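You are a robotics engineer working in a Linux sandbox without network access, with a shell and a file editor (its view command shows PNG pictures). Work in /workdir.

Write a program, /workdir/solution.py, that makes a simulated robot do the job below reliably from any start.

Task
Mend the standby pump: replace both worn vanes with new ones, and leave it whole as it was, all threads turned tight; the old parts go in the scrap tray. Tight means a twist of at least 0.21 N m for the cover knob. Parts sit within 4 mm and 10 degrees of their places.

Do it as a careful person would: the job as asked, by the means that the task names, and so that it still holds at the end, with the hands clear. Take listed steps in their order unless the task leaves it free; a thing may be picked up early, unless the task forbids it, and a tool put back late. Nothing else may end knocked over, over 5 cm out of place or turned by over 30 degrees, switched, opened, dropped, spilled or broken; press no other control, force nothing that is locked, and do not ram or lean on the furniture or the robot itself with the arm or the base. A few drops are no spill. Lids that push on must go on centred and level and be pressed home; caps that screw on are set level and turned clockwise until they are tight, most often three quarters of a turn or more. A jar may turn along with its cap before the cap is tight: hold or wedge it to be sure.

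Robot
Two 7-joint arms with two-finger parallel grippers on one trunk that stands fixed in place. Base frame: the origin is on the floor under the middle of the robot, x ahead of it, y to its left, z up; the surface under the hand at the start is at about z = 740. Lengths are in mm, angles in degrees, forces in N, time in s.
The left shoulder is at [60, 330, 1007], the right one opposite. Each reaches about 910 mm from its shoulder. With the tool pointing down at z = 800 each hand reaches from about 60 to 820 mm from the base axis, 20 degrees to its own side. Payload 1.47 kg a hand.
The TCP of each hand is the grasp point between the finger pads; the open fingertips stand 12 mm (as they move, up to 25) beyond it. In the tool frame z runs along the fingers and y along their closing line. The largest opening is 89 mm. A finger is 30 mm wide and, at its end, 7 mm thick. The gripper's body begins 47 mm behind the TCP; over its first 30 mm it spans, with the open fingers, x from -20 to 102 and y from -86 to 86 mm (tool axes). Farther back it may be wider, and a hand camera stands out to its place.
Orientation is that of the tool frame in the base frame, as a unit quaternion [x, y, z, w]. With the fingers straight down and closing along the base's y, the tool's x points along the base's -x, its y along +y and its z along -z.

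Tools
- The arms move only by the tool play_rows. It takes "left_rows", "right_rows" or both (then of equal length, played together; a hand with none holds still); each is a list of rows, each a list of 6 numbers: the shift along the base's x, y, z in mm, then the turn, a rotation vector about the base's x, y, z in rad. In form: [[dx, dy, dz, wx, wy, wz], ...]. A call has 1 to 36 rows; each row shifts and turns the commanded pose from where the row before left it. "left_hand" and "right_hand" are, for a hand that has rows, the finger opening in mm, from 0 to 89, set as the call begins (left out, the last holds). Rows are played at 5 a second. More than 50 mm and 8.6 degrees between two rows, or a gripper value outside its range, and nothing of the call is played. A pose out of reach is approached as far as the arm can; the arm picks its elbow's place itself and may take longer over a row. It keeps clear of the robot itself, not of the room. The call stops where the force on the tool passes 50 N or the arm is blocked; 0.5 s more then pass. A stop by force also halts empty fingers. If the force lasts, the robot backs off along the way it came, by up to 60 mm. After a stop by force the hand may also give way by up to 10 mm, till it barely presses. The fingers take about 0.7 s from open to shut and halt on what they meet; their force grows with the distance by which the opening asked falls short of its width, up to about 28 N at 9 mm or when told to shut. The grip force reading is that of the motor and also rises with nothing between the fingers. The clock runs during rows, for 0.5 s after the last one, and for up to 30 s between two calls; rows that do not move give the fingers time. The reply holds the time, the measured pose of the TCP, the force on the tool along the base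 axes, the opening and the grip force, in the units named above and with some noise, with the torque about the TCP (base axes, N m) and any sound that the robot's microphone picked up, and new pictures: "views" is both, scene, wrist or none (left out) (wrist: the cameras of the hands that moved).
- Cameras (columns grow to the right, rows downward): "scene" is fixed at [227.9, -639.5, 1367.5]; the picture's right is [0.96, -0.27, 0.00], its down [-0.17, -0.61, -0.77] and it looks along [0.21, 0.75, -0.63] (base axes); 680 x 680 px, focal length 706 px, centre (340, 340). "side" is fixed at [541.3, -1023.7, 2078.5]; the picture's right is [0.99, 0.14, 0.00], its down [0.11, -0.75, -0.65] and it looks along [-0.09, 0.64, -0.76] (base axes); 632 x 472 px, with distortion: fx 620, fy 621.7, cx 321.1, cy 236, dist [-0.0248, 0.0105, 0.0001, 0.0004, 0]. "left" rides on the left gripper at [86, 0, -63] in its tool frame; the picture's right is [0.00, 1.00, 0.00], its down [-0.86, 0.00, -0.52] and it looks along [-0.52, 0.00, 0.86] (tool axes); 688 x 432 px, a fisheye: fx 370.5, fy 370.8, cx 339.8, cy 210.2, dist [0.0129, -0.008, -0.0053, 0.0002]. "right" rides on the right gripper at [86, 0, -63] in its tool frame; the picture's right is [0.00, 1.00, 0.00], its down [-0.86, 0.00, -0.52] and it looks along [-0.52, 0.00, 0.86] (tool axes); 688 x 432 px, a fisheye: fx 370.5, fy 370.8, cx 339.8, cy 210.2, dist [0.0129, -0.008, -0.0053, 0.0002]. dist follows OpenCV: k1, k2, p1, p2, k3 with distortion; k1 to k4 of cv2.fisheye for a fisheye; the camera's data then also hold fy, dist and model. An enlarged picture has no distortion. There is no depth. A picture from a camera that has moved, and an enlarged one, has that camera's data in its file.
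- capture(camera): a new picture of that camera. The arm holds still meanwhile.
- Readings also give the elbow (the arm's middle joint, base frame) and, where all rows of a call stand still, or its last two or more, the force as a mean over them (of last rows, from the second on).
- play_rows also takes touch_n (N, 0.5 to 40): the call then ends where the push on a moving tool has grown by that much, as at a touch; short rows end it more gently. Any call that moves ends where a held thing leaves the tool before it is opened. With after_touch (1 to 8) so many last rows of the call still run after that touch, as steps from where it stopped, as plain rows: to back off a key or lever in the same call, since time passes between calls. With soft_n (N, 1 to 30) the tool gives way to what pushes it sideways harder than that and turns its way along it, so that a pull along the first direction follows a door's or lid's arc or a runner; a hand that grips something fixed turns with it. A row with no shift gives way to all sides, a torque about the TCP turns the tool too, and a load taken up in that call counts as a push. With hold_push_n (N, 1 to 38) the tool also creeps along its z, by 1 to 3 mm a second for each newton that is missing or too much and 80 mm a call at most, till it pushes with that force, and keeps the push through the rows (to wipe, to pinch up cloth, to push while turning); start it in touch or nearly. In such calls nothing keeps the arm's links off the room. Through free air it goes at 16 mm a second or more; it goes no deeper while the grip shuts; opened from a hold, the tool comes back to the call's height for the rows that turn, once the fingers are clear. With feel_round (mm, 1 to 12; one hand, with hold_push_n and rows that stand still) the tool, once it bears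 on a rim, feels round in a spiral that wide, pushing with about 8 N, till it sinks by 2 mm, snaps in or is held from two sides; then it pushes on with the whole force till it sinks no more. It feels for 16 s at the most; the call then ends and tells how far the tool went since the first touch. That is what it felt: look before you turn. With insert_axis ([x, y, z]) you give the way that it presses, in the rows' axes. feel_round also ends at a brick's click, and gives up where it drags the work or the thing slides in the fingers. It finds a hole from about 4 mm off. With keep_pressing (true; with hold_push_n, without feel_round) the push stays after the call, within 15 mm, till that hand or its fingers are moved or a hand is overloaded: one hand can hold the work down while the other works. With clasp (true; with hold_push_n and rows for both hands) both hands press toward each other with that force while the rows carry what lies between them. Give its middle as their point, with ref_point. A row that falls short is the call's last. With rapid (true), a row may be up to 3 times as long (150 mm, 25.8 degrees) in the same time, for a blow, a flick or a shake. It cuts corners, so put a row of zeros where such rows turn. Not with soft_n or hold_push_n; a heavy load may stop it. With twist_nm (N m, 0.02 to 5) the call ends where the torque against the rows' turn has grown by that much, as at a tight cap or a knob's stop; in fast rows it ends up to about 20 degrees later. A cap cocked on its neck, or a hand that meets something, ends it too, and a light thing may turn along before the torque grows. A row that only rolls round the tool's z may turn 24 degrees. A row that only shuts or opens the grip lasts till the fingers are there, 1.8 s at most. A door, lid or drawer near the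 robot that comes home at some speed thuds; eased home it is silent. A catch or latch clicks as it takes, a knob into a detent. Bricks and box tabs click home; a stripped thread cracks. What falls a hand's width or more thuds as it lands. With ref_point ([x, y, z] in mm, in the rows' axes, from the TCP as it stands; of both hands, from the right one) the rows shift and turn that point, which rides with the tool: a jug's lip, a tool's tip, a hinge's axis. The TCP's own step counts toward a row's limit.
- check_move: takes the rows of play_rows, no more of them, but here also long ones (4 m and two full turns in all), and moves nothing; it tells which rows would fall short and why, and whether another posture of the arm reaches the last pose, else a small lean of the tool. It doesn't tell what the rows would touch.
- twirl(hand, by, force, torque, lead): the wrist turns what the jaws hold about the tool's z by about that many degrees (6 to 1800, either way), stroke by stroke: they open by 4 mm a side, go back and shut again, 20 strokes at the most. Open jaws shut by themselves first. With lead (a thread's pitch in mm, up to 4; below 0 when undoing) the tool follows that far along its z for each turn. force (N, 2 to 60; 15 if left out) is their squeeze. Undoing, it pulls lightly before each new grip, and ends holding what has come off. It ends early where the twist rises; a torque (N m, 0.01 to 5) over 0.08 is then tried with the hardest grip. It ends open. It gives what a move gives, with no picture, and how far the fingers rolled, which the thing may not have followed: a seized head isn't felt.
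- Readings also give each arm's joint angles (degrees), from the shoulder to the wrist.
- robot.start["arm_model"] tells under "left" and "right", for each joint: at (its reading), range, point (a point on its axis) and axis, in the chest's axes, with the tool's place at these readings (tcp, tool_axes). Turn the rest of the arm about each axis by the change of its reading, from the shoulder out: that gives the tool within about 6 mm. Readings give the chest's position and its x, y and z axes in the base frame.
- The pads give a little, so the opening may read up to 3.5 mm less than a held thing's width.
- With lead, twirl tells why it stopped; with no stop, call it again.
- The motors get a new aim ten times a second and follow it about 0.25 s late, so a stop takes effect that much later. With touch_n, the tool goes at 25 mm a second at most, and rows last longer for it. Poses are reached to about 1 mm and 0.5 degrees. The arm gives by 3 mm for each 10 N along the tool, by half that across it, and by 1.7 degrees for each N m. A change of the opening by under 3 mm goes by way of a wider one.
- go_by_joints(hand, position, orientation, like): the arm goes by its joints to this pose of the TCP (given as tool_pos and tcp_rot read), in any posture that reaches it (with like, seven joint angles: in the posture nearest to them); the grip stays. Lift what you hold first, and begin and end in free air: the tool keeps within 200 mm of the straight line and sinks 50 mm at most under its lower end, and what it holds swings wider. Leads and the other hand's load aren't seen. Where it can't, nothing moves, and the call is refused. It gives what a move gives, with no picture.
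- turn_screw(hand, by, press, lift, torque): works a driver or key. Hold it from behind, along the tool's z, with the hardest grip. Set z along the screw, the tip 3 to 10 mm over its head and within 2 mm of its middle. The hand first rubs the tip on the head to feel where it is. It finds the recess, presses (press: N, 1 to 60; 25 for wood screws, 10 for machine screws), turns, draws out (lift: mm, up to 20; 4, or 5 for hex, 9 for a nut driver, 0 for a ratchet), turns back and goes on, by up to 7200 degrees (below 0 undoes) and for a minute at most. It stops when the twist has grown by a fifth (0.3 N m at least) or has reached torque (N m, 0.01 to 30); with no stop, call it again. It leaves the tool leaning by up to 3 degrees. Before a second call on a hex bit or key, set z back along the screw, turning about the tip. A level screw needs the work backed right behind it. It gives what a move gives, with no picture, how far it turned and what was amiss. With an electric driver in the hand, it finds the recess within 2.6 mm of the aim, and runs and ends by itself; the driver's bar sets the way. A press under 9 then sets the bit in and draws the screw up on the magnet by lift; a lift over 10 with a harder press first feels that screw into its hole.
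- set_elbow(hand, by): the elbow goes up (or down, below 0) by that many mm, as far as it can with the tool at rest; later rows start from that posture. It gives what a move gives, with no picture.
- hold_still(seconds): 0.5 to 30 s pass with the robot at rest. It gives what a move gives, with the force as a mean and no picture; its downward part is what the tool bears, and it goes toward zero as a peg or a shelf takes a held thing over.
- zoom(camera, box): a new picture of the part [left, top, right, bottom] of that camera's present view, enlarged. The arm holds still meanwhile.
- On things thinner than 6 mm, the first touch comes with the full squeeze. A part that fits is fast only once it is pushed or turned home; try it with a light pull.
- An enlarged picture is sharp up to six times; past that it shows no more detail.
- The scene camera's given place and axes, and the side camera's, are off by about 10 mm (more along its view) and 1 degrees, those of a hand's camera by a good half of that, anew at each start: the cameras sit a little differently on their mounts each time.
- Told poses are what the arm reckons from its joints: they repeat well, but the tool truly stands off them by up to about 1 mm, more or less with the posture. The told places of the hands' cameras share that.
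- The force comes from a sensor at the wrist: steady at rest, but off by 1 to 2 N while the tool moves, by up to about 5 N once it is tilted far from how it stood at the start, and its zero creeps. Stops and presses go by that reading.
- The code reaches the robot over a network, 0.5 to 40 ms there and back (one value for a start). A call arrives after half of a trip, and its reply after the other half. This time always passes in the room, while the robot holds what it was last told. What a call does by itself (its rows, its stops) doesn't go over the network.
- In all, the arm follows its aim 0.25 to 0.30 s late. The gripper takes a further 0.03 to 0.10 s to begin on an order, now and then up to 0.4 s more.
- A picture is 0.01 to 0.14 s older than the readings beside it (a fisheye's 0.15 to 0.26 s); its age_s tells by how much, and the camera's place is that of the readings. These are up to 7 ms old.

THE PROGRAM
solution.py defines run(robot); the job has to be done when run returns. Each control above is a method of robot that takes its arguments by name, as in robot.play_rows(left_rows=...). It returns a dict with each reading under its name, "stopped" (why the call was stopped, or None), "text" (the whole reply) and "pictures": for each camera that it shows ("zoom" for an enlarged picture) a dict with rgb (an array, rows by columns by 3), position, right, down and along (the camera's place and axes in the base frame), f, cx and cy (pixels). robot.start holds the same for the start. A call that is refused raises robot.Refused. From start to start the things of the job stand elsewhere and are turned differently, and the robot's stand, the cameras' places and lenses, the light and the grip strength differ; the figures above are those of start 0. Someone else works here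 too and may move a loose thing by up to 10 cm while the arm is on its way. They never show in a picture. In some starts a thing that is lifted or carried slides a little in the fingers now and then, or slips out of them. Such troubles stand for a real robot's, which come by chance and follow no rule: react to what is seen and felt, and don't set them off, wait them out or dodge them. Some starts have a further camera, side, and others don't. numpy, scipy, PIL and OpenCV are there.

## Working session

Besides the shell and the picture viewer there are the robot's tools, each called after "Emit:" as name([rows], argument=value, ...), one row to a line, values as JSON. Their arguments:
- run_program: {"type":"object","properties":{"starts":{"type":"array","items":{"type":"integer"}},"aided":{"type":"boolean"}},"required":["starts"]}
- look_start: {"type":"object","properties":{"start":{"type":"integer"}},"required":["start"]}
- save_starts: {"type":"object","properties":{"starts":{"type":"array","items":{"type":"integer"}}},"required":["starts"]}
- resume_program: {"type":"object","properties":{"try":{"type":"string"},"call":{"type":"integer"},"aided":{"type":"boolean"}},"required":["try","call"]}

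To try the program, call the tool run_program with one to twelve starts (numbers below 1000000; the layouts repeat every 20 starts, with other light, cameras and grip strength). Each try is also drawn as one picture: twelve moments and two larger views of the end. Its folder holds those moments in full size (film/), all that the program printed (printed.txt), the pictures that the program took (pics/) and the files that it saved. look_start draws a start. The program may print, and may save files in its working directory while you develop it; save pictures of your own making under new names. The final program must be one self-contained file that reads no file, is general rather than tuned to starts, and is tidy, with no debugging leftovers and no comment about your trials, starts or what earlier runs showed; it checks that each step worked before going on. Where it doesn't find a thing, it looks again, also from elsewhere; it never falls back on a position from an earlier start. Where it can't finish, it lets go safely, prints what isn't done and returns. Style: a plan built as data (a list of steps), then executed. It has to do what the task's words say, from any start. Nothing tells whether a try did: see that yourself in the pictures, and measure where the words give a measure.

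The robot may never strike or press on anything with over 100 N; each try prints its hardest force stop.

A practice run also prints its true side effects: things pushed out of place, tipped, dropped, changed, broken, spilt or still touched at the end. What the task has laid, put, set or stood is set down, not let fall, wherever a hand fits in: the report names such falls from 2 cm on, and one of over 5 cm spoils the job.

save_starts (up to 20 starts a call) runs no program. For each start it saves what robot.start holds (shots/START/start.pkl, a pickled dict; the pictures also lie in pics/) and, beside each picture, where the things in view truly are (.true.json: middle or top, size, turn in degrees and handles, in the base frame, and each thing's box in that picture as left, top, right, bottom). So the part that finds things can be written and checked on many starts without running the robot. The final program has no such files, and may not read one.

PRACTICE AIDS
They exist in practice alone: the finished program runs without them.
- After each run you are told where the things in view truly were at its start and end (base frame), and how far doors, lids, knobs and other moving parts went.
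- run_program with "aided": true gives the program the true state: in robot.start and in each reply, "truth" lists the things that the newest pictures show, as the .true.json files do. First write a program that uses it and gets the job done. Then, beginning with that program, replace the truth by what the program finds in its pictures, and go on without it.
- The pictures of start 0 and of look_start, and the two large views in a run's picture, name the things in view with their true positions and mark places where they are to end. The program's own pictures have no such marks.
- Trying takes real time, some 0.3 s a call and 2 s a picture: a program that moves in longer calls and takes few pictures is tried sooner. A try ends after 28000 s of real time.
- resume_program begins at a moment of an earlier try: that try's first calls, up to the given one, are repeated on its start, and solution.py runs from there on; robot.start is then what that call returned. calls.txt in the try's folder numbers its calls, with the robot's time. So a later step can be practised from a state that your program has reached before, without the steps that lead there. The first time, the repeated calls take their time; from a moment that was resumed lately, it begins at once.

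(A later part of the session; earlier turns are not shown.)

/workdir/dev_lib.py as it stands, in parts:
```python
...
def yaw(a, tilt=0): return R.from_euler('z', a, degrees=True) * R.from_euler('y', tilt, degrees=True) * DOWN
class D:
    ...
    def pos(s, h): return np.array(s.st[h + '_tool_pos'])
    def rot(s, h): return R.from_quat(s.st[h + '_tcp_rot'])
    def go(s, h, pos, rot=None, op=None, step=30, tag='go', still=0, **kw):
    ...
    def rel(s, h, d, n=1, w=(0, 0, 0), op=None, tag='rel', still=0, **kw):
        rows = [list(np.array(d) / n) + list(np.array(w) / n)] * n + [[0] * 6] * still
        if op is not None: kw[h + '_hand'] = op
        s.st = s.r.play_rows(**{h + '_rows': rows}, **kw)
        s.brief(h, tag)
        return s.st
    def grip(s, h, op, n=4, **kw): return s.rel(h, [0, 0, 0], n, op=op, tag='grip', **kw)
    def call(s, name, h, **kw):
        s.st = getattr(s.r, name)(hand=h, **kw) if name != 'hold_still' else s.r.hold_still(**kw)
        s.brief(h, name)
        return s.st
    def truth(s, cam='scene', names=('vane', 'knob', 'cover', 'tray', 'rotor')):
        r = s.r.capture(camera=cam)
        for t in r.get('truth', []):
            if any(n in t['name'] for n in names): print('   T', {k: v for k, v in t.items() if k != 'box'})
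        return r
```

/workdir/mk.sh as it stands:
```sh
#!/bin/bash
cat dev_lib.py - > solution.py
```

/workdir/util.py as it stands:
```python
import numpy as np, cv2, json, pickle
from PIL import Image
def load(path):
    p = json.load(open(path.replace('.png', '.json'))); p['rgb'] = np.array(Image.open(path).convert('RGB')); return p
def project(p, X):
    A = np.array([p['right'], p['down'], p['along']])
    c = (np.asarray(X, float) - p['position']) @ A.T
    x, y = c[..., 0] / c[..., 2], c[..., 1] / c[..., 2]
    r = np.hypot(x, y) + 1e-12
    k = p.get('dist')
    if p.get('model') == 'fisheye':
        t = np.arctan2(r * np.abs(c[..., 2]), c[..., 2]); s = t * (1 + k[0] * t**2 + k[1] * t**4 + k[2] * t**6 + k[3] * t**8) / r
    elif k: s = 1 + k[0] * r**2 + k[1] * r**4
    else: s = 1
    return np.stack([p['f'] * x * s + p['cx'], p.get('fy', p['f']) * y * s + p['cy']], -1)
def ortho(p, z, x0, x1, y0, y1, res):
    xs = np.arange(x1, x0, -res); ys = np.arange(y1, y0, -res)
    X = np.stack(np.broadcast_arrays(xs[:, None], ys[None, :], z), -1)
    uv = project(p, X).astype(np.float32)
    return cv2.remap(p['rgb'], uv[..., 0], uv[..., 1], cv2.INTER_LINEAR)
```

```bash
cd /workdir; grep -v "stops so far" runs/006_start0/printed.txt | grep -v "300.0, 159" | cut -c1-200 | sed -n 1,36p; cat runs/006_start0/calls.txt | sed -n 42,66p | tr '\n' ';'
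```

```text
go t 232.4 left [420.2, 92.0, 932.0] [  0.12  -0.23 179.77] F [1.1, -0.1, -0.4] T [0.01, 0.17, -0.01] op 31.2 g 27.9 j7 32.1  
go t 235.3 left [420.4, 92.2, 928.7] [ 0.08  0.24 90.41] F [0.9, 0.1, -0.7] T [-0.02, 0.13, 0.0] op 31.2 g 27.9 j7 -57.1  
go t 239.8 left [299.7, 159.4, 799.7] [-0.11  0.    0.  ] F [0.8, -0.3, -0.3] T [0.06, 0.13, 0.0] op 31.2 g 27.9 j7 -143.4  
rel t 241.6 left [300.3, 159.3, 791.5] [-0.11  0.    0.  ] F [0.6, -0.5, 0.7] T [0.08, 0.13, 0.0] op 31.2 g 27.5 j7 -143.5 STOP stopped in row 6 (left hand): the force on the tool changed by as much a
grip t 243.1 left [300.3, 159.3, 791.5] [-0.11  0.    0.  ] F [0.8, -0.6, 0.1] T [0.08, 0.13, 0.0] op 54.7 g 0.0 j7 -143.5  
go t 244.6 left [299.2, 160.1, 930.0] [-0.23 -0.11  0.  ] F [0.9, -0.4, -0.2] T [0.06, 0.15, 0.0] op 54.7 g 0.1 j7 -142.8  
go t 247.5 left [421.2, -71.5, 930.0] [ 0.41 -0.08 90.  ] F [1.0, -0.9, -0.1] T [0.12, 0.15, -0.01] op 46.1 g 0.0 j7 -40.1  
go t 251.2 left [420.1, -72.3, 851.9] [-0.16 -0.   89.84] F [0.8, -0.4, -0.2] T [0.05, 0.13, 0.01] op 46.1 g 0.0 j7 -38.8  
grip t 252.7 left [420.1, -72.4, 851.9] [-0.16 -0.   89.84] F [0.3, -0.6, -0.3] T [0.08, 0.08, 0.0] op 31.2 g 27.7 j7 -38.8  
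grip t 254.2 left [420.1, -72.4, 852.0] [-0.16 -0.   89.84] F [0.5, -0.6, -0.5] T [0.08, 0.08, 0.0] op 41.6 g 0.1 j7 -38.8  
twirl t 320.2 left [420.3, -72.1, 856.2] [ -0.18   0.67 -48.31] F [0.7, -0.1, -0.6] T [0.02, 0.11, 0.0] op 46.1 g 0.1 j7 174.7  
     >> fingers rolled: -950.0
     >> strokes: 6
   T {'name': 'cover knob', 'centre': [420.0, -72.0, 827.0], 'size': [32.0, 31.0, 44.0], 'yaw': 132.0, 'tilt': 0, 'foot_top_z': [805.0, 849.0], 'handles': [[420.0, -72.0, 843.0]]}
twirl t 350.8 left [420.4, -72.3, 857.0] [  0.78  -0.91 131.94] F [0.4, 0.1, -0.4] T [-0.02, 0.07, 0.0] op 46.1 g 0.0 j7 3.9  
     >> fingers rolled: -180.0
     >> strokes: 3
   T {'name': 'cover knob', 'centre': [420.0, -72.0, 828.0], 'size': [32.0, 31.0, 44.0], 'yaw': -48.0, 'tilt': 0, 'foot_top_z': [806.0, 850.0], 'handles': [[420.0, -72.0, 844.0]]}
twirl t 373.4 left [420.5, -72.4, 857.4] [  1.17  -1.24 132.34] F [0.9, 0.1, 0.0] T [-0.01, 0.14, 0.0] op 46.1 g 0.0 j7 4.2  
     >> fingers rolled: -180.0
     >> strokes: 3
   T {'name': 'cover knob', 'centre': [420.0, -72.0, 829.0], 'size': [32.0, 31.0, 44.0], 'yaw': 133.0, 'tilt': 0, 'foot_top_z': [807.0, 851.0], 'handles': [[420.0, -72.0, 844.0]]}
twirl t 395.5 left [420.9, -72.4, 858.1] [  1.99  -1.38 132.44] F [0.6, 0.2, -0.4] T [-0.03, 0.1, 0.0] op 46.1 g 0.1 j7 3.9  
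     >> fingers rolled: -180.0
     >> strokes: 3
   T {'name': 'cover knob', 'centre': [420.0, -72.0, 829.0], 'size': [32.0, 31.0, 44.0], 'yaw': -47.0, 'tilt': 0, 'foot_top_z': [807.0, 851.0], 'handles': [[420.0, -72.0, 845.0]]}
twirl t 418.1 left [421.0, -72.2, 858.8] [  3.01  -1.43 132.27] F [0.4, 0.0, -0.5] T [-0.01, 0.08, 0.0] op 46.4 g 0.1 j7 3.0  
     >> fingers rolled: -180.0
     >> strokes: 3
   T {'name': 'cover knob', 'centre': [420.0, -72.0, 830.0], 'size': [32.0, 31.0, 44.0], 'yaw': 133.0, 'tilt': 0, 'foot_top_z': [808.0, 852.0], 'handles': [[420.0, -72.0, 845.0]]}
rel t 421.0 left [421.1, -72.4, 919.1] [  3.01  -1.43 132.27] F [0.4, 0.2, -0.4] T [-0.03, 0.07, 0.0] op 46.4 g 0.0 j7 2.2  
go t 422.7 left [420.6, -71.5, 929.9] [   0.23    0.11 -179.66] F [0.7, -0.3, -0.6] T [0.04, 0.14, 0.0] op 46.4 g 0.0 j7 51.2  
go t 425.6 left [418.7, -71.4, 930.2] [-0.32 -0.   89.84] F [0.6, -0.1, -0.4] T [0.03, 0.11, 0.01] op 46.4 g 0.1 j7 -36.6  
go t 428.5 left [299.8, 259.0, 929.1] [-0.23 -0.11 -0.11] F [1.0, -0.5, -0.3] T [0.07, 0.14, 0.0] op 46.4 g 0.1 j7 -160.5  
go t 430.1 left [299.8, 260.5, 800.4] [ 0.57 -0.11 -0.  ] F [0.9, -0.3, -0.4] T [0.06, 0.15, 0.0] op 46.4 g 0.0 j7 -159.1  
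rel t 432.6 left [300.1, 260.5, 780.4] [ 0.57 -0.23  0.11] F [0.8, 0.6, -0.4] T [-0.09, 0.13, 0.01] op 46.1 g 0.1 j7 -159.0  
42 232.4 s play_rows;43 235.3 s play_rows;44 238.3 s play_rows;45 239.8 s play_rows;46 241.6 s play_rows;47 243.1 s play_rows;48 244.6 s play_rows;49 247.5 s play_rows;50 251.2 s play_rows;51 252.7 s play_rows;52 254.2 s play_rows;53 320.2 s twirl;54 320.2 s capture;55 350.8 s twirl;56 350.8 s capture;57 373.4 s twirl;58 373.4 s capture;59 395.5 s twirl;60 395.5 s capture;61 418.1 s twirl;62 418.1 s capture;63 421.0 s play_rows;64 422.7 s play_rows;65 425.6 s play_rows;66 428.5 s play_rows;
```

```bash
cd /workdir; ./mk.sh <<'E'
def run(robot):
    d = D(robot); h = 'left'
    for i in range(5):
        d.go(h, [420, -72, d.pos(h)[2]], yaw(90), step=10)
        r = d.call('twirl', h, by=-180, lead=-1.25)
        d.truth(names=('knob',))
        if r['left_opening'] < 35: break
    assert r['left_opening'] < 35
    d.rel(h, [0, 0, 60], 10, touch_n=5)
    d.go(h, [420, -72, 930], yaw(150))
    d.go(h, [420, -72, 930], yaw(90))
    d.go(h, [300, 260, 930], yaw(0))
    d.go(h, [300, 260, 800], yaw(0))
    d.rel(h, [0, 0, -20], 10, touch_n=3)
    d.grip(h, 55)
    d.go(h, [300, 260, 930], yaw(0))
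    d.go(h, [420, 10, 930], yaw(0), op=50, views='wrist')
    robot.zoom(camera='scene', box=[280, 280, 400, 400])
    d.go(h, [420, 10, 856], yaw(0), step=10, touch_n=5)
    d.grip(h, 0)
    r = d.rel(h, [0, 0, 50], 20, touch_n=15, still=2)
    assert not r['stopped']
    d.truth(names=('cover',))
    d.go(h, [420, 10, 930], yaw(0), still=2)
    d.go(h, [530, 240, 930], yaw(0))
    d.go(h, [530, 240, 820], yaw(0))
    d.rel(h, [0, 0, -24], 12, touch_n=5)
    d.grip(h, 50)
    d.go(h, [530, 240, 930], yaw(0))
    d.go(h, [470, 10, 900], yaw(0), op=89, views='wrist')
    robot.zoom(camera='left', box=[190, 0, 490, 200])
    d.go(h, [420, 200, 1000], yaw(0))
    robot.zoom(camera='scene', box=[280, 300, 400, 420])
    d.truth()
E
```

```text
(no output)
```

Emit:
resume_program(try="runs/006_start0", call=61, aided=true)

```text
start 0: the program ran to its end; ended at 508 s after 36 calls; force stops 0; side effects: none; picture: runs/007_start0/film.png
truly, at the start (base frame, mm): pump cover middle [420.0, 10.0, 821.0], turned -90.0 degrees; carbon vane middle [410.0, 260.0, 762.0], turned 0.0 degrees; carbon vane middle [410.0, 200.0, 762.0], turned 0.0 degrees; cover knob middle [420.0, 92.0, 824.0], turned -90.0 degrees; cover knob middle [420.0, -72.0, 824.0], turned -90.0 degrees; scrap tray top [296.0, -188.0, 744.0], turned -91.0 degrees; scrap tray middle [296.0, -188.0, 752.0], turned -91.0 degrees; leaflet middle [734.0, -35.0, 873.0], turned -90.0 degrees; loupe middle [390.0, -425.0, 749.0], turned -90.0 degrees; tin middle [300.0, -420.0, 749.0], turned -115.0 degrees
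truly, at the end (base frame, mm): pump cover middle [531.0, 240.0, 771.0], turned -90.0 degrees; carbon vane middle [437.0, -12.0, 795.0], turned -45.0 degrees; carbon vane middle [410.0, 260.0, 762.0], turned 0.0 degrees; carbon vane middle [403.0, -12.0, 795.0], turned -135.0 degrees; carbon vane middle [410.0, 200.0, 762.0], turned 0.0 degrees; cover knob middle [300.0, 159.0, 762.0], turned 0.0 degrees; cover knob middle [300.0, 260.0, 762.0], turned 43.0 degrees; worn vane middle [442.0, 27.0, 795.0], turned 45.0 degrees; worn vane middle [398.0, 27.0, 795.0], turned 135.0 degrees; scrap tray top [296.0, -188.0, 744.0], turned -91.0 degrees; loupe middle [390.0, -425.0, 749.0], turned -90.0 degrees; tin middle [300.0, -420.0, 749.0], turned -115.0 degrees; scrap tray middle [296.0, -188.0, 752.0], turned -91.0 degrees; tin middle [480.0, -415.0, 749.0], turned -81.0 degrees; leaflet middle [734.0, -35.0, 873.0], turned -90.0 degrees
, -4.8] T [0.07, 0.14, 0.0] op 28.0 g 28.0 j7 -169.5  
go t 498.2 left [530.4, 240.0, 821.3] [ 0.11 -0.23  0.11] F [1.4, -0.1, -4.3] T [0.02, 0.21, 0.0] op 28.0 g 27.9 j7 -170.7  
rel t 500.7 left [530.8, 239.7, 806.6] [ 0.11 -0.11  0.11] F [0.7, -0.2, -3.2] T [-0.16, 0.14, -0.03] op 28.0 g 28.0 j7 -171.0 STOP stopped in row 10 (left hand): the force on the tool changed by as much as was asked; the 
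grip t 502.2 left [529.9, 240.1, 806.5] [ 0.11 -0.11  0.11] F [1.2, -0.2, -0.8] T [0.04, 0.2, 0.01] op 49.6 g 0.1 j7 -171.0  
go t 503.8 left [529.5, 239.8, 929.8] [ 0.11 -0.23  0.11] F [1.2, -0.2, -0.7] T [0.04, 0.18, 0.0] op 49.6 g 0.0 j7 -169.3  
go t 505.9 left [470.8, 9.9, 900.0] [-0.11  0.46  0.11] F [0.9, -0.2, -0.4] T [0.04, 0.14, 0.0] op 88.3 g 0.0 j7 -140.9  
go t 508.0 left [420.1, 201.3, 999.9] [ 0.   -0.11 -0.23] F [0.8, -0.2, -0.4] T [0.05, 0.12, 0.0] op 88.3 g 0.1 j7 -159.2  
   T {'name': 'pump cover', 'centre': [531.0, 240.0, 771.0], 'size': [192.0, 106.0, 62.0], 'yaw': -90.0, 'tilt': 0, 'foot_top_z': [740.0, 802.0]}
   T {'name': 'carbon vane', 'centre': [437.0, -12.0, 795.0], 'size': [29.0, 5.0, 44.0], 'yaw': -45.0, 'tilt': 0, 'foot_top_z': [773.0, 817.0]}
   T {'name': 'carbon vane', 'centre': [410.0, 260.0, 762.0], 'size': [29.0, 5.0, 44.0], 'yaw': 0.0, 'tilt': 0, 'foot_top_z': [740.0, 784.0]}
   T {'name': 'carbon vane', 'centre': [403.0, -12.0, 795.0], 'size': [29.0, 5.0, 44.0], 'yaw': -135.0, 'tilt': 0, 'foot_top_z': [773.0, 817.0]}
   T {'name': 'carbon vane', 'centre': [410.0, 200.0, 762.0], 'size': [29.0, 5.0, 44.0], 'yaw': 0.0, 'tilt': 0, 'foot_top_z': [740.0, 784.0]}
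   T {'name': 'cover knob', 'centre': [300.0, 159.0, 762.0], 'size': [32.0, 31.0, 44.0], 'yaw': 0.0, 'tilt': 0, 'foot_top_z': [740.0, 784.0], 'handles': [[300.0, 159.0, 778.0]]}
   T {'name': 'cover knob', 'centre': [300.0, 260.0, 762.0], 'size': [32.0, 31.0, 44.0], 'yaw': 43.0, 'tilt': 0, 'foot_top_z': [740.0, 784.0], 'handles': [[300.0, 260.0, 778.0]]}
   T {'name': 'worn vane', 'centre': [442.0, 27.0, 795.0], 'size': [29.0, 5.0, 44.0], 'yaw': 45.0, 'tilt': 0, 'foot_top_z': [773.0, 817.0]}
   T {'name': 'worn vane', 'centre': [398.0, 27.0, 795.0], 'size': [29.0, 5.0, 44.0], 'yaw': 135.0, 'tilt': 0, 'foot_top_z': [773.0, 817.0]}
   T {'name': 'scrap tray', 'top': [296.0, -188.0, 744.0], 'size': [120.0, 100.0], 'yaw': -91.0}
   T {'name': 'scrap tray', 'centre': [296.0, -188.0, 752.0], 'size': [130.0, 110.0, 25.0], 'yaw': -91.0, 'tilt': 0, 'foot_top_z': [740.0, 765.0]}
```

```bash
cd /workdir; grep -v "stops so far" runs/007_start0/printed.txt | grep -v "300.0, 159" | cut -c1-200 | sed -n 1,36p; ls runs/007_start0/pics/*png; tail -3 runs/007_start0/calls.txt
```

```text
go t 419.8 left [420.0, -71.6, 859.0] [-0.16  0.   90.16] F [0.6, -0.3, -0.4] T [0.05, 0.11, 0.0] op 46.4 g 0.0 j7 -33.7  
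twirl t 430.8 left [420.1, -72.9, 859.6] [ -0.16   0.   -90.  ] F [0.8, -0.1, -0.2] T [0.02, 0.14, -0.01] op 47.2 g 0.0 j7 137.4  
     >> fingers rolled: -180.0
     >> strokes: 2
   T {'name': 'cover knob', 'centre': [420.0, -72.0, 830.0], 'size': [32.0, 31.0, 44.0], 'yaw': -47.0, 'tilt': 0, 'foot_top_z': [808.0, 852.0], 'handles': [[420.0, -72.0, 846.0]]}
unwind t 436.1 left [419.8, -72.9, 859.9] [-0.32 -0.16 90.08] F [0.3, -0.1, -0.2] T [0.03, 0.05, 0.0] op 47.2 g 0.1 j7 -33.2  
go t 436.8 left [420.2, -71.6, 859.8] [-0.08  0.24 90.32] F [0.5, -0.3, -0.5] T [0.06, 0.07, 0.0] op 47.2 g 0.0 j7 -33.7  
twirl t 447.8 left [420.0, -72.9, 860.3] [  0.24  -0.24 -90.  ] F [0.8, 0.1, -0.6] T [-0.01, 0.12, 0.0] op 47.2 g 0.0 j7 137.9  
     >> fingers rolled: -180.0
     >> strokes: 2
   T {'name': 'cover knob', 'centre': [420.0, -72.0, 831.0], 'size': [32.0, 31.0, 44.0], 'yaw': 133.0, 'tilt': 0, 'foot_top_z': [809.0, 853.0], 'handles': [[420.0, -72.0, 847.0]]}
unwind t 453.1 left [419.9, -72.7, 860.6] [ 0.24 -0.24 90.16] F [1.0, -0.1, -0.6] T [0.02, 0.16, 0.0] op 47.2 g 0.1 j7 -33.4  
go t 453.8 left [419.8, -71.7, 859.6] [-0.32 -0.16 90.08] F [0.7, 0.2, -0.4] T [-0.02, 0.11, 0.0] op 47.2 g 0.0 j7 -33.2  
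twirl t 462.5 left [420.6, -72.6, 867.2] [  0.08   0.08 -90.32] F [0.3, 0.3, -0.7] T [-0.03, 0.06, -0.01] op 31.7 g 28.3 j7 137.7 STOP it has come off its thread and is still held
     >> fingers rolled: -180.0
     >> strokes: 2
   T {'name': 'cover knob', 'centre': [421.0, -72.0, 838.0], 'size': [32.0, 31.0, 44.0], 'yaw': -47.0, 'tilt': 0, 'foot_top_z': [816.0, 860.0], 'handles': [[421.0, -72.0, 854.0]]}
rel t 465.4 left [419.9, -72.5, 926.4] [  0.     0.   -90.32] F [1.0, 0.1, -1.0] T [0.01, 0.18, 0.0] op 31.7 g 27.7 j7 137.8  
go t 469.1 left [420.3, -72.8, 929.4] [ -0.02  -0.36 150.2 ] F [0.9, -0.3, -0.6] T [0.06, 0.14, 0.0] op 31.7 g 28.0 j7 21.1  
go t 471.2 left [420.8, -71.9, 930.8] [ 0.    0.16 90.08] F [0.7, 0.0, -0.9] T [0.01, 0.11, 0.0] op 31.7 g 27.9 j7 -37.7  
go t 474.2 left [298.8, 260.6, 928.6] [ 0.11  0.46 -0.34] F [0.9, -0.2, -0.6] T [0.03, 0.14, 0.0] op 31.7 g 28.3 j7 -159.3  
go t 475.7 left [300.2, 260.1, 800.9] [-0.23 -0.46  0.12] F [0.8, -0.2, -0.5] T [0.04, 0.12, 0.01] op 31.7 g 27.5 j7 -158.3  
rel t 477.5 left [299.8, 260.3, 791.5] [-0.23 -0.46  0.12] F [0.7, -0.1, -0.5] T [0.02, 0.11, 0.0] op 31.7 g 27.8 j7 -158.3 STOP stopped in row 6 (left hand): the force on the tool changed by as much 
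grip t 479.0 left [299.9, 260.2, 791.5] [-0.23 -0.46  0.12] F [1.0, 0.0, -0.2] T [0.01, 0.16, -0.01] op 55.2 g 0.0 j7 -158.3  
go t 480.6 left [299.1, 260.3, 929.4] [0.46 0.23 0.23] F [0.8, 0.2, -0.7] T [-0.02, 0.14, 0.0] op 55.2 g 0.1 j7 -157.3  
go t 483.3 left [421.4, 9.4, 930.6] [-0.34 -0.23 -0.23] F [0.9, 0.4, 0.1] T [-0.05, 0.15, 0.0] op 50.4 g 0.2 j7 -138.5  
go t 486.8 left [419.3, 10.6, 856.4] [-0.12  0.34 -0.23] F [0.9, 0.3, 0.0] T [-0.03, 0.14, 0.0] op 49.9 g 0.0 j7 -138.1  
grip t 488.6 left [419.2, 10.5, 856.6] [0.11 0.23 0.  ] F [0.8, 0.8, -0.3] T [0.21, 0.19, 0.03] op 28.0 g 27.3 j7 -137.5  
rel t 493.5 left [419.0, 11.3, 905.9] [0.23 0.23 0.  ] F [1.4, 0.1, -5.0] T [0.0, 0.23, -0.01] op 28.0 g 27.9 j7 -137.9  
   T {'name': 'pump cover', 'centre': [420.0, 12.0, 870.0], 'size': [192.0, 106.0, 62.0], 'yaw': -90.0, 'tilt': 0, 'foot_top_z': [839.0, 901.0]}
   T {'name': 'cover knob', 'centre': [300.0, 260.0, 762.0], 'size': [32.0, 31.0, 44.0], 'yaw': 43.0, 'tilt': 0, 'foot_top_z': [740.0, 784.0], 'handles': [[300.0, 260.0, 778.0]]}
go t 494.6 left [420.3, 9.7, 930.5] [-0.34  0.11 -0.  ] F [0.8, 0.0, -4.6] T [0.01, 0.13, 0.0] op 28.0 g 27.7 j7 -138.3  
go t 496.9 left [530.1, 240.2, 929.2] [ 0.11 -0.11 -0.  ] F [0.9, -0.6, -4.8] T [0.07, 0.14, 0.0] op 28.0 g 28.0 j7 -169.5  
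go t 498.2 left [530.4, 240.0, 821.3] [ 0.11 -0.23  0.11] F [1.4, -0.1, -4.3] T [0.02, 0.21, 0.0] op 28.0 g 27.9 j7 -170.7  
rel t 500.7 left [530.8, 239.7, 806.6] [ 0.11 -0.11  0.11] F [0.7, -0.2, -3.2] T [-0.16, 0.14, -0.03] op 28.0 g 28.0 j7 -171.0 STOP stopped in row 10 (left hand): the force on the tool changed by as m
grip t 502.2 left [529.9, 240.1, 806.5] [ 0.11 -0.11  0.11] F [1.2, -0.2, -0.8] T [0.04, 0.2, 0.01] op 49.6 g 0.1 j7 -171.0  
runs/007_start0/pics/089_scene.png
runs/007_start0/pics/093_scene.png
runs/007_start0/pics/097_scene.png
runs/007_start0/pics/106_left.png
runs/007_start0/pics/107_zoom.png
runs/007_start0/pics/112_scene.png
runs/007_start0/pics/119_left.png
runs/007_start0/pics/120_zoom.png
runs/007_start0/pics/122_zoom.png
runs/007_start0/pics/123_scene.png
95 508.0 s play_rows
96 508.0 s zoom
97 508.1 s capture
```

View /workdir/runs/007_start0/pics/120_zoom.png

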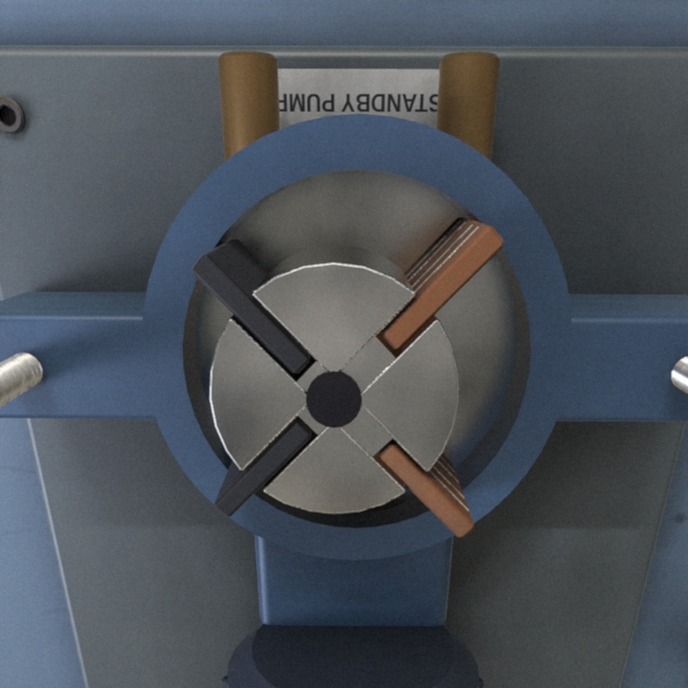

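View /workdir/runs/007_start0/pics/122_zoom.png

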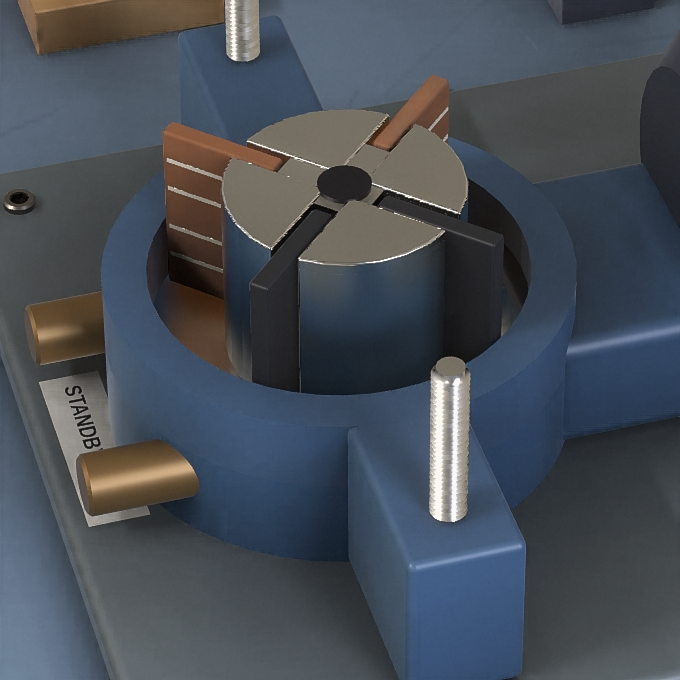

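View /workdir/runs/007_start0/pics/107_zoom.png

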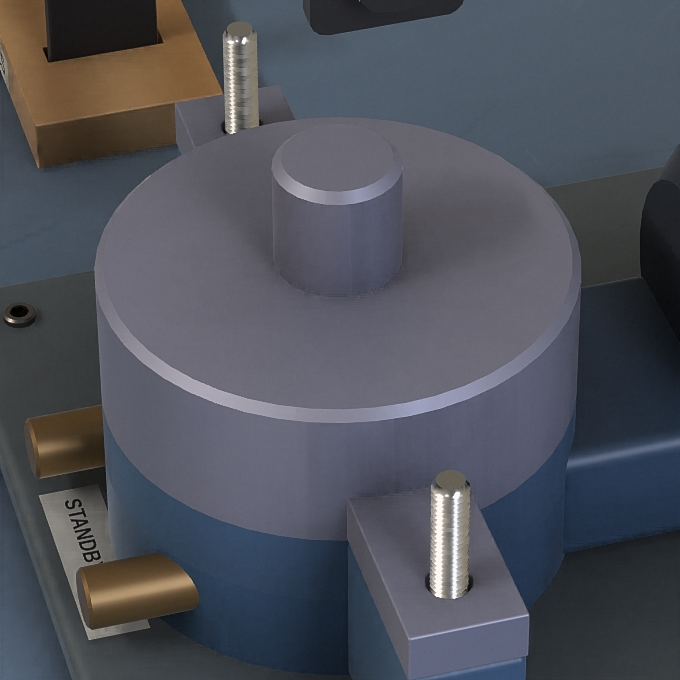

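```bash
cd /workdir; cat >> util.py <<'E'
def grid(im, x1, y1, res, step=10):
    im = im.copy(); H, W = im.shape[:2]
    for x in range(int(x1) // step * step, int(x1 - H * res), -step):
        r = int(round((x1 - x) / res)); im[min(r, H - 1), ::3] = 255; cv2.putText(im, str(x), (0, r - 2), 0, .4, (255, 255, 0))
    for y in range(int(y1) // step * step, int(y1 - W * res), -step):
        c = int(round((y1 - y) / res)); im[::3, min(c, W - 1)] = 255; cv2.putText(im, str(y), (c + 2, 12), 0, .4, (255, 255, 0))
    return im
E
python3 -c "
from util import *
p=load('runs/007_start0/pics/120_zoom.png')
a=grid(ortho(p,817.,360,480,-50,70,.15),480,70,.15)
b=grid(ortho(p,790.,360,480,-50,70,.15),480,70,.15)
Image.fromarray(np.hstack([a,b])).save('v/o.png')"
```

```text
(no output)
```

View /workdir/v/o.png

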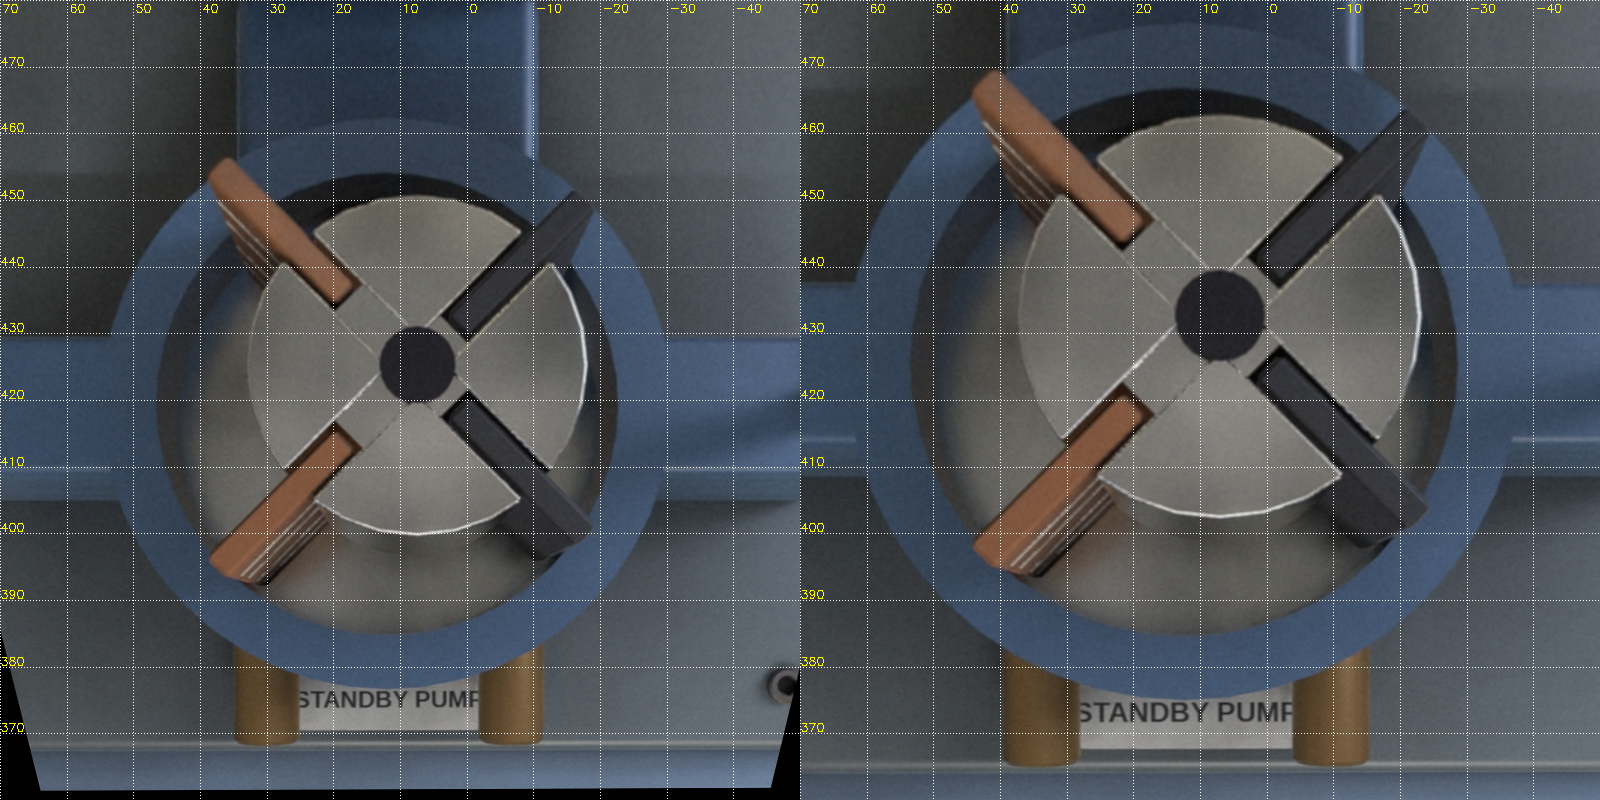

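```bash
cd /workdir; ./mk.sh <<'E'
def run(robot):
    d = D(robot); h = 'left'
    C = np.array([420, 5.])
    def fine(p, r):
        d.go(h, p, r, still=1)
        e = np.array(p) - d.pos(h)
        d.rel(h, e, 1, w=(r * d.rot(h).inv()).as_rotvec(), still=1, tag='fine')
    for phi, ny, ty in ((45, 200, -188 + 20), (135, 260, -188 - 20)):
        u = np.array([np.cos(np.radians(phi)), np.sin(np.radians(phi))])
        g = C + 43 * u
        d.go(h, [*g, 900], yaw(phi), op=18)
        fine([*g, 850], yaw(phi))
        d.rel(h, [0, 0, -28], 8, touch_n=4)
        d.grip(h, 0)
        d.rel(h, [0, 0, 55], 14, touch_n=12)
        d.go(h, [*g, 910], yaw(phi), still=1, views='wrist')
        d.truth('left', names=('worn',))
        d.go(h, [296, ty, 910], yaw(90))
        d.go(h, [296, ty, 810], R.from_euler('y', 20 if phi == 45 else 0, degrees=True) * yaw(90))
        d.rel(h, [0, 0, -30], 10, touch_n=3)
        d.grip(h, 25)
        d.go(h, [296, ty, 910], yaw(90))
        d.truth(names=('worn',))
        d.go(h, [410 + 12, ny, 910], yaw(0), op=18)
        fine([410 + 12, ny, 820], yaw(0))
        d.rel(h, [0, 0, -31], 8, touch_n=4)
        d.grip(h, 0)
        d.rel(h, [0, 0, 30], 8, touch_n=12)
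        d.go(h, [422, ny, 910], yaw(0))
        d.go(h, [*g, 910], yaw(phi))
        fine([*g, 872], yaw(phi))
        robot.zoom(camera='left', box=[240, 130, 440, 330])
        d.truth('left', names=('carbon',))
        d.rel(h, [0, 0, -56], 20, touch_n=4)
        d.grip(h, 18)
        d.go(h, [*g, 900], yaw(phi))
        d.truth(names=('carbon',))
E
```

```text
(no output)
```

Emit:
resume_program(try="runs/007_start0", call=95, aided=true)

```text
start 0: the program ran to its end; ended at 601 s after 60 calls; force stops 0; side effects: none; picture: runs/008_start0/film.png
truly, at the start (base frame, mm): pump cover middle [420.0, 10.0, 821.0], turned -90.0 degrees; carbon vane middle [410.0, 260.0, 762.0], turned 0.0 degrees; carbon vane middle [410.0, 200.0, 762.0], turned 0.0 degrees; cover knob middle [420.0, 92.0, 824.0], turned -90.0 degrees; cover knob middle [420.0, -72.0, 824.0], turned -90.0 degrees; scrap tray top [296.0, -188.0, 744.0], turned -91.0 degrees; scrap tray middle [296.0, -188.0, 752.0], turned -91.0 degrees; leaflet middle [734.0, -35.0, 873.0], turned -90.0 degrees; loupe middle [390.0, -425.0, 749.0], turned -90.0 degrees; tin middle [300.0, -420.0, 749.0], turned -115.0 degrees
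truly, at the end (base frame, mm): pump cover middle [531.0, 240.0, 771.0], turned -90.0 degrees; carbon vane middle [437.0, -12.0, 795.0], turned -45.0 degrees; carbon vane middle [398.0, 27.0, 795.0], turned 135.0 degrees; carbon vane middle [403.0, -12.0, 795.0], turned -135.0 degrees; carbon vane middle [442.0, 28.0, 795.0], turned 45.0 degrees; cover knob middle [300.0, 159.0, 762.0], turned 0.0 degrees; cover knob middle [300.0, 260.0, 762.0], turned 43.0 degrees; worn vane middle [292.0, -180.0, 746.0], turned 91.0 degrees; worn vane middle [296.0, -221.0, 766.0], turned 90.0 degrees; scrap tray top [296.0, -189.0, 744.0], turned -91.0 degrees; scrap tray middle [296.0, -189.0, 752.0], turned -91.0 degrees; leaflet middle [734.0, -35.0, 873.0], turned -90.0 degrees; loupe middle [390.0, -425.0, 749.0], turned -90.0 degrees; tin middle [300.0, -420.0, 749.0], turned -115.0 degrees; tin middle [480.0, -415.0, 749.0], turned -81.0 degrees
j7 -167.7  
rel t 582.5 left [422.4, 259.8, 788.8] [ 0.11 -0.11 -0.  ] F [0.9, -0.3, -0.2] T [0.05, 0.13, 0.0] op 17.9 g 0.0 j7 -169.4  
grip t 584.3 left [422.4, 259.8, 788.8] [ 0.11 -0.11 -0.  ] F [0.9, -0.2, -0.1] T [0.05, 0.14, 0.0] op 4.8 g 26.4 j7 -169.4  
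rel t 586.4 left [422.1, 259.8, 819.4] [ 0.11 -0.11 -0.  ] F [1.0, 0.2, -0.5] T [-0.01, 0.16, -0.01] op 4.8 g 26.3 j7 -167.7  
go t 587.7 left [421.9, 260.3, 909.7] [0.11 0.11 0.11] F [0.8, 0.1, -0.2] T [0.0, 0.13, 0.0] op 4.8 g 26.4 j7 -165.6  
go t 591.6 left [390.5, 35.1, 910.3] [  0.02   0.26 134.82] F [1.0, 0.2, -0.7] T [-0.02, 0.15, 0.0] op 4.8 g 26.5 j7 -3.8  
go t 592.7 left [389.3, 35.6, 871.6] [  0.     0.   134.72] F [1.1, -0.2, -0.2] T [0.05, 0.17, 0.0] op 4.8 g 26.3 j7 -2.8  
fine t 593.6 left [389.4, 35.8, 872.5] [  0.     0.   135.33] F [1.1, 0.2, -0.6] T [-0.01, 0.18, 0.0] op 4.8 g 26.0 j7 -2.3  
   T {'name': 'carbon vane', 'centre': [437.0, -12.0, 795.0], 'size': [29.0, 5.0, 44.0], 'yaw': -45.0, 'tilt': 0, 'foot_top_z': [773.0, 817.0]}
   T {'name': 'carbon vane', 'centre': [398.0, 28.0, 846.0], 'size': [29.0, 5.0, 44.0], 'yaw': 135.0, 'tilt': 0, 'foot_top_z': [824.0, 868.0]}
   T {'name': 'carbon vane', 'centre': [403.0, -12.0, 795.0], 'size': [29.0, 5.0, 44.0], 'yaw': -135.0, 'tilt': 0, 'foot_top_z': [773.0, 817.0]}
   T {'name': 'carbon vane', 'centre': [442.0, 28.0, 795.0], 'size': [29.0, 5.0, 44.0], 'yaw': 45.0, 'tilt': 0, 'foot_top_z': [773.0, 817.0]}
rel t 598.2 left [389.9, 35.3, 821.7] [  0.     0.   135.33] F [1.0, -0.1, 0.1] T [0.05, 0.18, 0.0] op 4.8 g 26.6 j7 -0.1 STOP stopped in row 20 (left hand): the force on the tool changed by as much as was asked; the 
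grip t 599.7 left [389.9, 35.3, 821.7] [  0.     0.   135.33] F [1.2, 0.0, -0.4] T [0.02, 0.19, -0.01] op 17.9 g 0.1 j7 -0.1  
go t 600.8 left [388.8, 35.9, 899.4] [  0.     0.   135.33] F [0.8, 0.4, -1.2] T [-0.04, 0.14, 0.0] op 17.9 g 0.1 j7 -3.1  
   T {'name': 'carbon vane', 'centre': [437.0, -12.0, 795.0], 'size': [29.0, 5.0, 44.0], 'yaw': -45.0, 'tilt': 0, 'foot_top_z': [773.0, 817.0]}
   T {'name': 'carbon vane', 'centre': [398.0, 27.0, 795.0], 'size': [29.0, 5.0, 44.0], 'yaw': 135.0, 'tilt': 0, 'foot_top_z': [773.0, 817.0]}
   T {'name': 'carbon vane', 'centre': [403.0, -12.0, 795.0], 'size': [29.0, 5.0, 44.0], 'yaw': -135.0, 'tilt': 0, 'foot_top_z': [773.0, 817.0]}
   T {'name': 'carbon vane', 'centre': [442.0, 28.0, 795.0], 'size': [29.0, 5.0, 44.0], 'yaw': 45.0, 'tilt': 0, 'foot_top_z': [773.0, 817.0]}
```

```bash
cd /workdir; grep -v "^go" runs/008_start0/printed.txt | sed -e "s/'size': \[29.0, 5.0, 44.0\], //" -e 's/STOP stopped in row/STOP/' | cut -c1-160 | head -40; ls runs/008_start0/pics/*png | tr '\n' ' '; tail -1 runs/008_start0/calls.txt
```

```text
fine t 512.1 left [450.9, 35.2, 850.9] [-0.06  0.15 44.77] F [0.9, 0.2, -0.1] T [-0.01, 0.14, -0.01] op 17.9 g 0.0 j7 -96.8  
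rel t 514.2 left [450.6, 35.0, 822.6] [-0.06  0.15 44.77] F [0.8, 0.1, -0.2] T [0.0, 0.13, 0.0] op 17.9 g 0.0 j7 -96.3  
grip t 515.7 left [450.6, 35.0, 822.7] [-0.06  0.15 44.77] F [1.0, -0.1, -0.6] T [0.04, 0.17, -0.01] op 5.1 g 26.0 j7 -96.3  
rel t 519.0 left [451.0, 35.4, 877.0] [-0.06  0.15 44.77] F [0.6, 0.2, -0.9] T [-0.01, 0.11, -0.01] op 4.8 g 26.5 j7 -97.1  
   T {'name': 'worn vane', 'centre': [441.0, 27.0, 882.0], 'yaw': 45.0, 'tilt': 0, 'foot_top_z': [860.0, 904.0]}
   T {'name': 'worn vane', 'centre': [398.0, 27.0, 795.0], 'yaw': 135.0, 'tilt': 0, 'foot_top_z': [773.0, 817.0]}
rel t 526.2 left [295.3, -168.3, 791.2] [19.96 -0.21 89.8 ] F [0.5, 0.2, 0.2] T [0.0, 0.12, -0.01] op 4.8 g 26.3 j7 -35.6 STOP 9 (left hand): the force on the t
grip t 527.7 left [295.4, -168.3, 791.3] [19.96 -0.21 89.8 ] F [0.0, -0.1, -0.5] T [0.02, 0.03, 0.0] op 24.8 g 0.1 j7 -35.6  
   T {'name': 'worn vane', 'centre': [292.0, -180.0, 746.0], 'yaw': 91.0, 'tilt': 90, 'foot_top_z': [744.0, 749.0]}
   T {'name': 'worn vane', 'centre': [398.0, 27.0, 795.0], 'yaw': 135.0, 'tilt': 0, 'foot_top_z': [773.0, 817.0]}
fine t 534.7 left [421.7, 200.4, 819.6] [0.34 0.11 0.  ] F [1.2, -0.3, -0.3] T [0.06, 0.19, 0.0] op 17.9 g 0.1 j7 -159.8  
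rel t 536.8 left [422.1, 199.5, 788.1] [-0.11  0.11 -0.23] F [0.9, -0.1, -0.2] T [0.03, 0.13, 0.0] op 17.9 g 0.1 j7 -161.3  
grip t 538.4 left [422.1, 199.5, 788.1] [-0.11  0.11 -0.23] F [0.9, 0.1, -0.3] T [0.01, 0.14, 0.0] op 5.1 g 25.9 j7 -161.3  
rel t 540.5 left [421.5, 199.7, 819.0] [-0.11  0.11 -0.11] F [1.4, -0.3, -0.1] T [0.06, 0.21, -0.01] op 4.8 g 26.5 j7 -160.3  
fine t 545.5 left [451.2, 35.8, 871.2] [ 0.    0.   45.03] F [0.7, 0.0, -0.6] T [0.02, 0.11, -0.01] op 4.8 g 26.0 j7 -97.2  
   T {'name': 'carbon vane', 'centre': [437.0, -12.0, 795.0], 'yaw': -45.0, 'tilt': 0, 'foot_top_z': [773.0, 817.0]}
   T {'name': 'carbon vane', 'centre': [410.0, 260.0, 762.0], 'yaw': 0.0, 'tilt': 0, 'foot_top_z': [740.0, 784.0]}
   T {'name': 'carbon vane', 'centre': [403.0, -12.0, 795.0], 'yaw': -135.0, 'tilt': 0, 'foot_top_z': [773.0, 817.0]}
   T {'name': 'carbon vane', 'centre': [443.0, 28.0, 845.0], 'yaw': 45.0, 'tilt': 0, 'foot_top_z': [823.0, 867.0]}
rel t 550.1 left [450.6, 35.9, 821.0] [ 0.    0.   45.03] F [1.1, -0.2, 0.2] T [0.05, 0.18, 0.0] op 4.8 g 26.8 j7 -97.7 STOP 20 (left hand): the force on the to
grip t 551.6 left [450.6, 35.9, 821.0] [ 0.    0.   45.03] F [0.9, -0.2, -0.6] T [0.04, 0.14, 0.0] op 17.9 g 0.0 j7 -97.7  
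   T {'name': 'carbon vane', 'centre': [437.0, -12.0, 795.0], 'yaw': -45.0, 'tilt': 0, 'foot_top_z': [773.0, 817.0]}
   T {'name': 'carbon vane', 'centre': [410.0, 260.0, 762.0], 'yaw': 0.0, 'tilt': 0, 'foot_top_z': [740.0, 784.0]}
   T {'name': 'carbon vane', 'centre': [403.0, -12.0, 795.0], 'yaw': -135.0, 'tilt': 0, 'foot_top_z': [773.0, 817.0]}
   T {'name': 'carbon vane', 'centre': [442.0, 28.0, 795.0], 'yaw': 45.0, 'tilt': 0, 'foot_top_z': [773.0, 817.0]}
fine t 557.7 left [389.3, 36.2, 850.8] [  0.     0.   134.82] F [1.0, -0.3, -0.5] T [0.06, 0.15, 0.0] op 17.9 g 0.2 j7 -3.2  
rel t 559.8 left [389.3, 35.6, 822.5] [  0.     0.   134.82] F [1.2, 0.0, -0.1] T [0.01, 0.18, 0.0] op 17.9 g 0.0 j7 -2.9  
grip t 561.3 left [389.2, 35.6, 822.4] [  0.     0.   134.82] F [1.1, 0.0, -0.5] T [0.01, 0.17, 0.0] op 4.8 g 26.4 j7 -2.9  
rel t 564.6 left [389.3, 35.7, 876.9] [  0.     0.   134.82] F [1.2, -0.3, -0.6] T [0.06, 0.17, -0.01] op 4.8 g 25.9 j7 -3.3  
   T {'name': 'worn vane', 'centre': [292.0, -180.0, 746.0], 'yaw': 91.0, 'tilt': 90, 'foot_top_z': [744.0, 749.0]}
   T {'name': 'worn vane', 'centre': [399.0, 27.0, 883.0], 'yaw': 135.0, 'tilt': 0, 'foot_top_z': [861.0, 905.0]}
rel t 571.5 left [296.2, -208.3, 793.2] [-0.    0.16 89.92] F [1.0, -0.3, 0.0] T [0.05, 0.14, 0.0] op 4.8 g 25.8 j7 -17.4 STOP 8 (left hand): the force on the t
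grip t 573.0 left [296.2, -208.3, 793.2] [-0.    0.16 89.92] F [1.0, -0.2, -0.5] T [0.05, 0.15, 0.0] op 24.8 g 0.0 j7 -17.4  
   T {'name': 'worn vane', 'centre': [292.0, -180.0, 746.0], 'yaw': 91.0, 'tilt': 90, 'foot_top_z': [744.0, 749.0]}
   T {'name': 'worn vane', 'centre': [296.0, -221.0, 766.0], 'yaw': 90.0, 'tilt': 0, 'foot_top_z': [744.0, 788.0]}
fine t 580.4 left [422.7, 259.5, 820.3] [ 0.11 -0.11 -0.  ] F [0.6, 0.1, 0.0] T [0.0, 0.1, 0.0] op 17.9 g 0.0 j7 -167.7  
rel t 582.5 left [422.4, 259.8, 788.8] [ 0.11 -0.11 -0.  ] F [0.9, -0.3, -0.2] T [0.05, 0.13, 0.0] op 17.9 g 0.0 j7 -169.4  
grip t 584.3 left [422.4, 259.8, 788.8] [ 0.11 -0.11 -0.  ] F [0.9, -0.2, -0.1] T [0.05, 0.14, 0.0] op 4.8 g 26.4 j7 -169.4  
rel t 586.4 left [422.1, 259.8, 819.4] [ 0.11 -0.11 -0.  ] F [1.0, 0.2, -0.5] T [-0.01, 0.16, -0.01] op 4.8 g 26.3 j7 -167.7  
fine t 593.6 left [389.4, 35.8, 872.5] [  0.     0.   135.33] F [1.1, 0.2, -0.6] T [-0.01, 0.18, 0.0] op 4.8 g 26.0 j7 -2.3  
runs/008_start0/pics/132_left.png runs/008_start0/pics/133_left.png runs/008_start0/pics/140_scene.png runs/008_start0/pics/151_zoom.png runs/008_start0/pics/152_left.png runs/008_start0/pics/156_scene.png runs/008_start0/pics/163_left.png runs/008_start0/pics/164_left.png runs/008_start0/pics/170_scene.png runs/008_start0/pics/181_zoom.png runs/008_start0/pics/182_left.png runs/008_start0/pics/186_scene.png 155 600.8 s capture
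```

```bash
cd /workdir; ./mk.sh <<'E'
def run(robot):
    d = D(robot); h = 'left'
    def fine(p, r):
        d.go(h, p, r, still=1)
        e = np.array(p) - d.pos(h)
        d.rel(h, e, 1, w=(r * d.rot(h).inv()).as_rotvec(), still=1, tag='fine')
    d.go(h, [531, 240, 930], yaw(0), op=50)
    fine([531, 240, 840], yaw(0))
    d.rel(h, [0, 0, -33], 8, touch_n=4)
    d.grip(h, 0)
    d.go(h, [531, 240, 930], yaw(0))
    d.go(h, [420, 10, 930], yaw(0))
    fine([420, 10, 905], yaw(0))
    d.truth('left', names=('cover',))
    d.rel(h, [0, 0, -54], 20, touch_n=6)
    d.grip(h, 50)
    d.go(h, [420, 10, 930], yaw(0))
    d.truth(names=('cover',))
    for src, y in (((300, 159), 92), ((300, 260), -72)):
        d.go(h, [*src, 930], yaw(0), op=50)
        fine([*src, 830], yaw(0))
        d.rel(h, [0, 0, -36], 8, touch_n=4)
        d.grip(h, 0)
        d.go(h, [*src, 930], yaw(0))
        d.go(h, [420, y, 930], yaw(90))
        fine([420, y, 890], yaw(90))
        robot.zoom(camera='left', box=[220, 110, 460, 350])
        d.rel(h, [0, 0, -36], 20, touch_n=4)
        d.truth(names=('knob',))
        for i in range(5):
            r = d.call('twirl', h, by=720, lead=1.25, torque=0.3)
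            d.truth(names=('knob',))
            if r['stopped']: break
        p = d.pos(h)
        d.rel(h, [0, 0, 60], 4)
E
```

```text
(no output)
```

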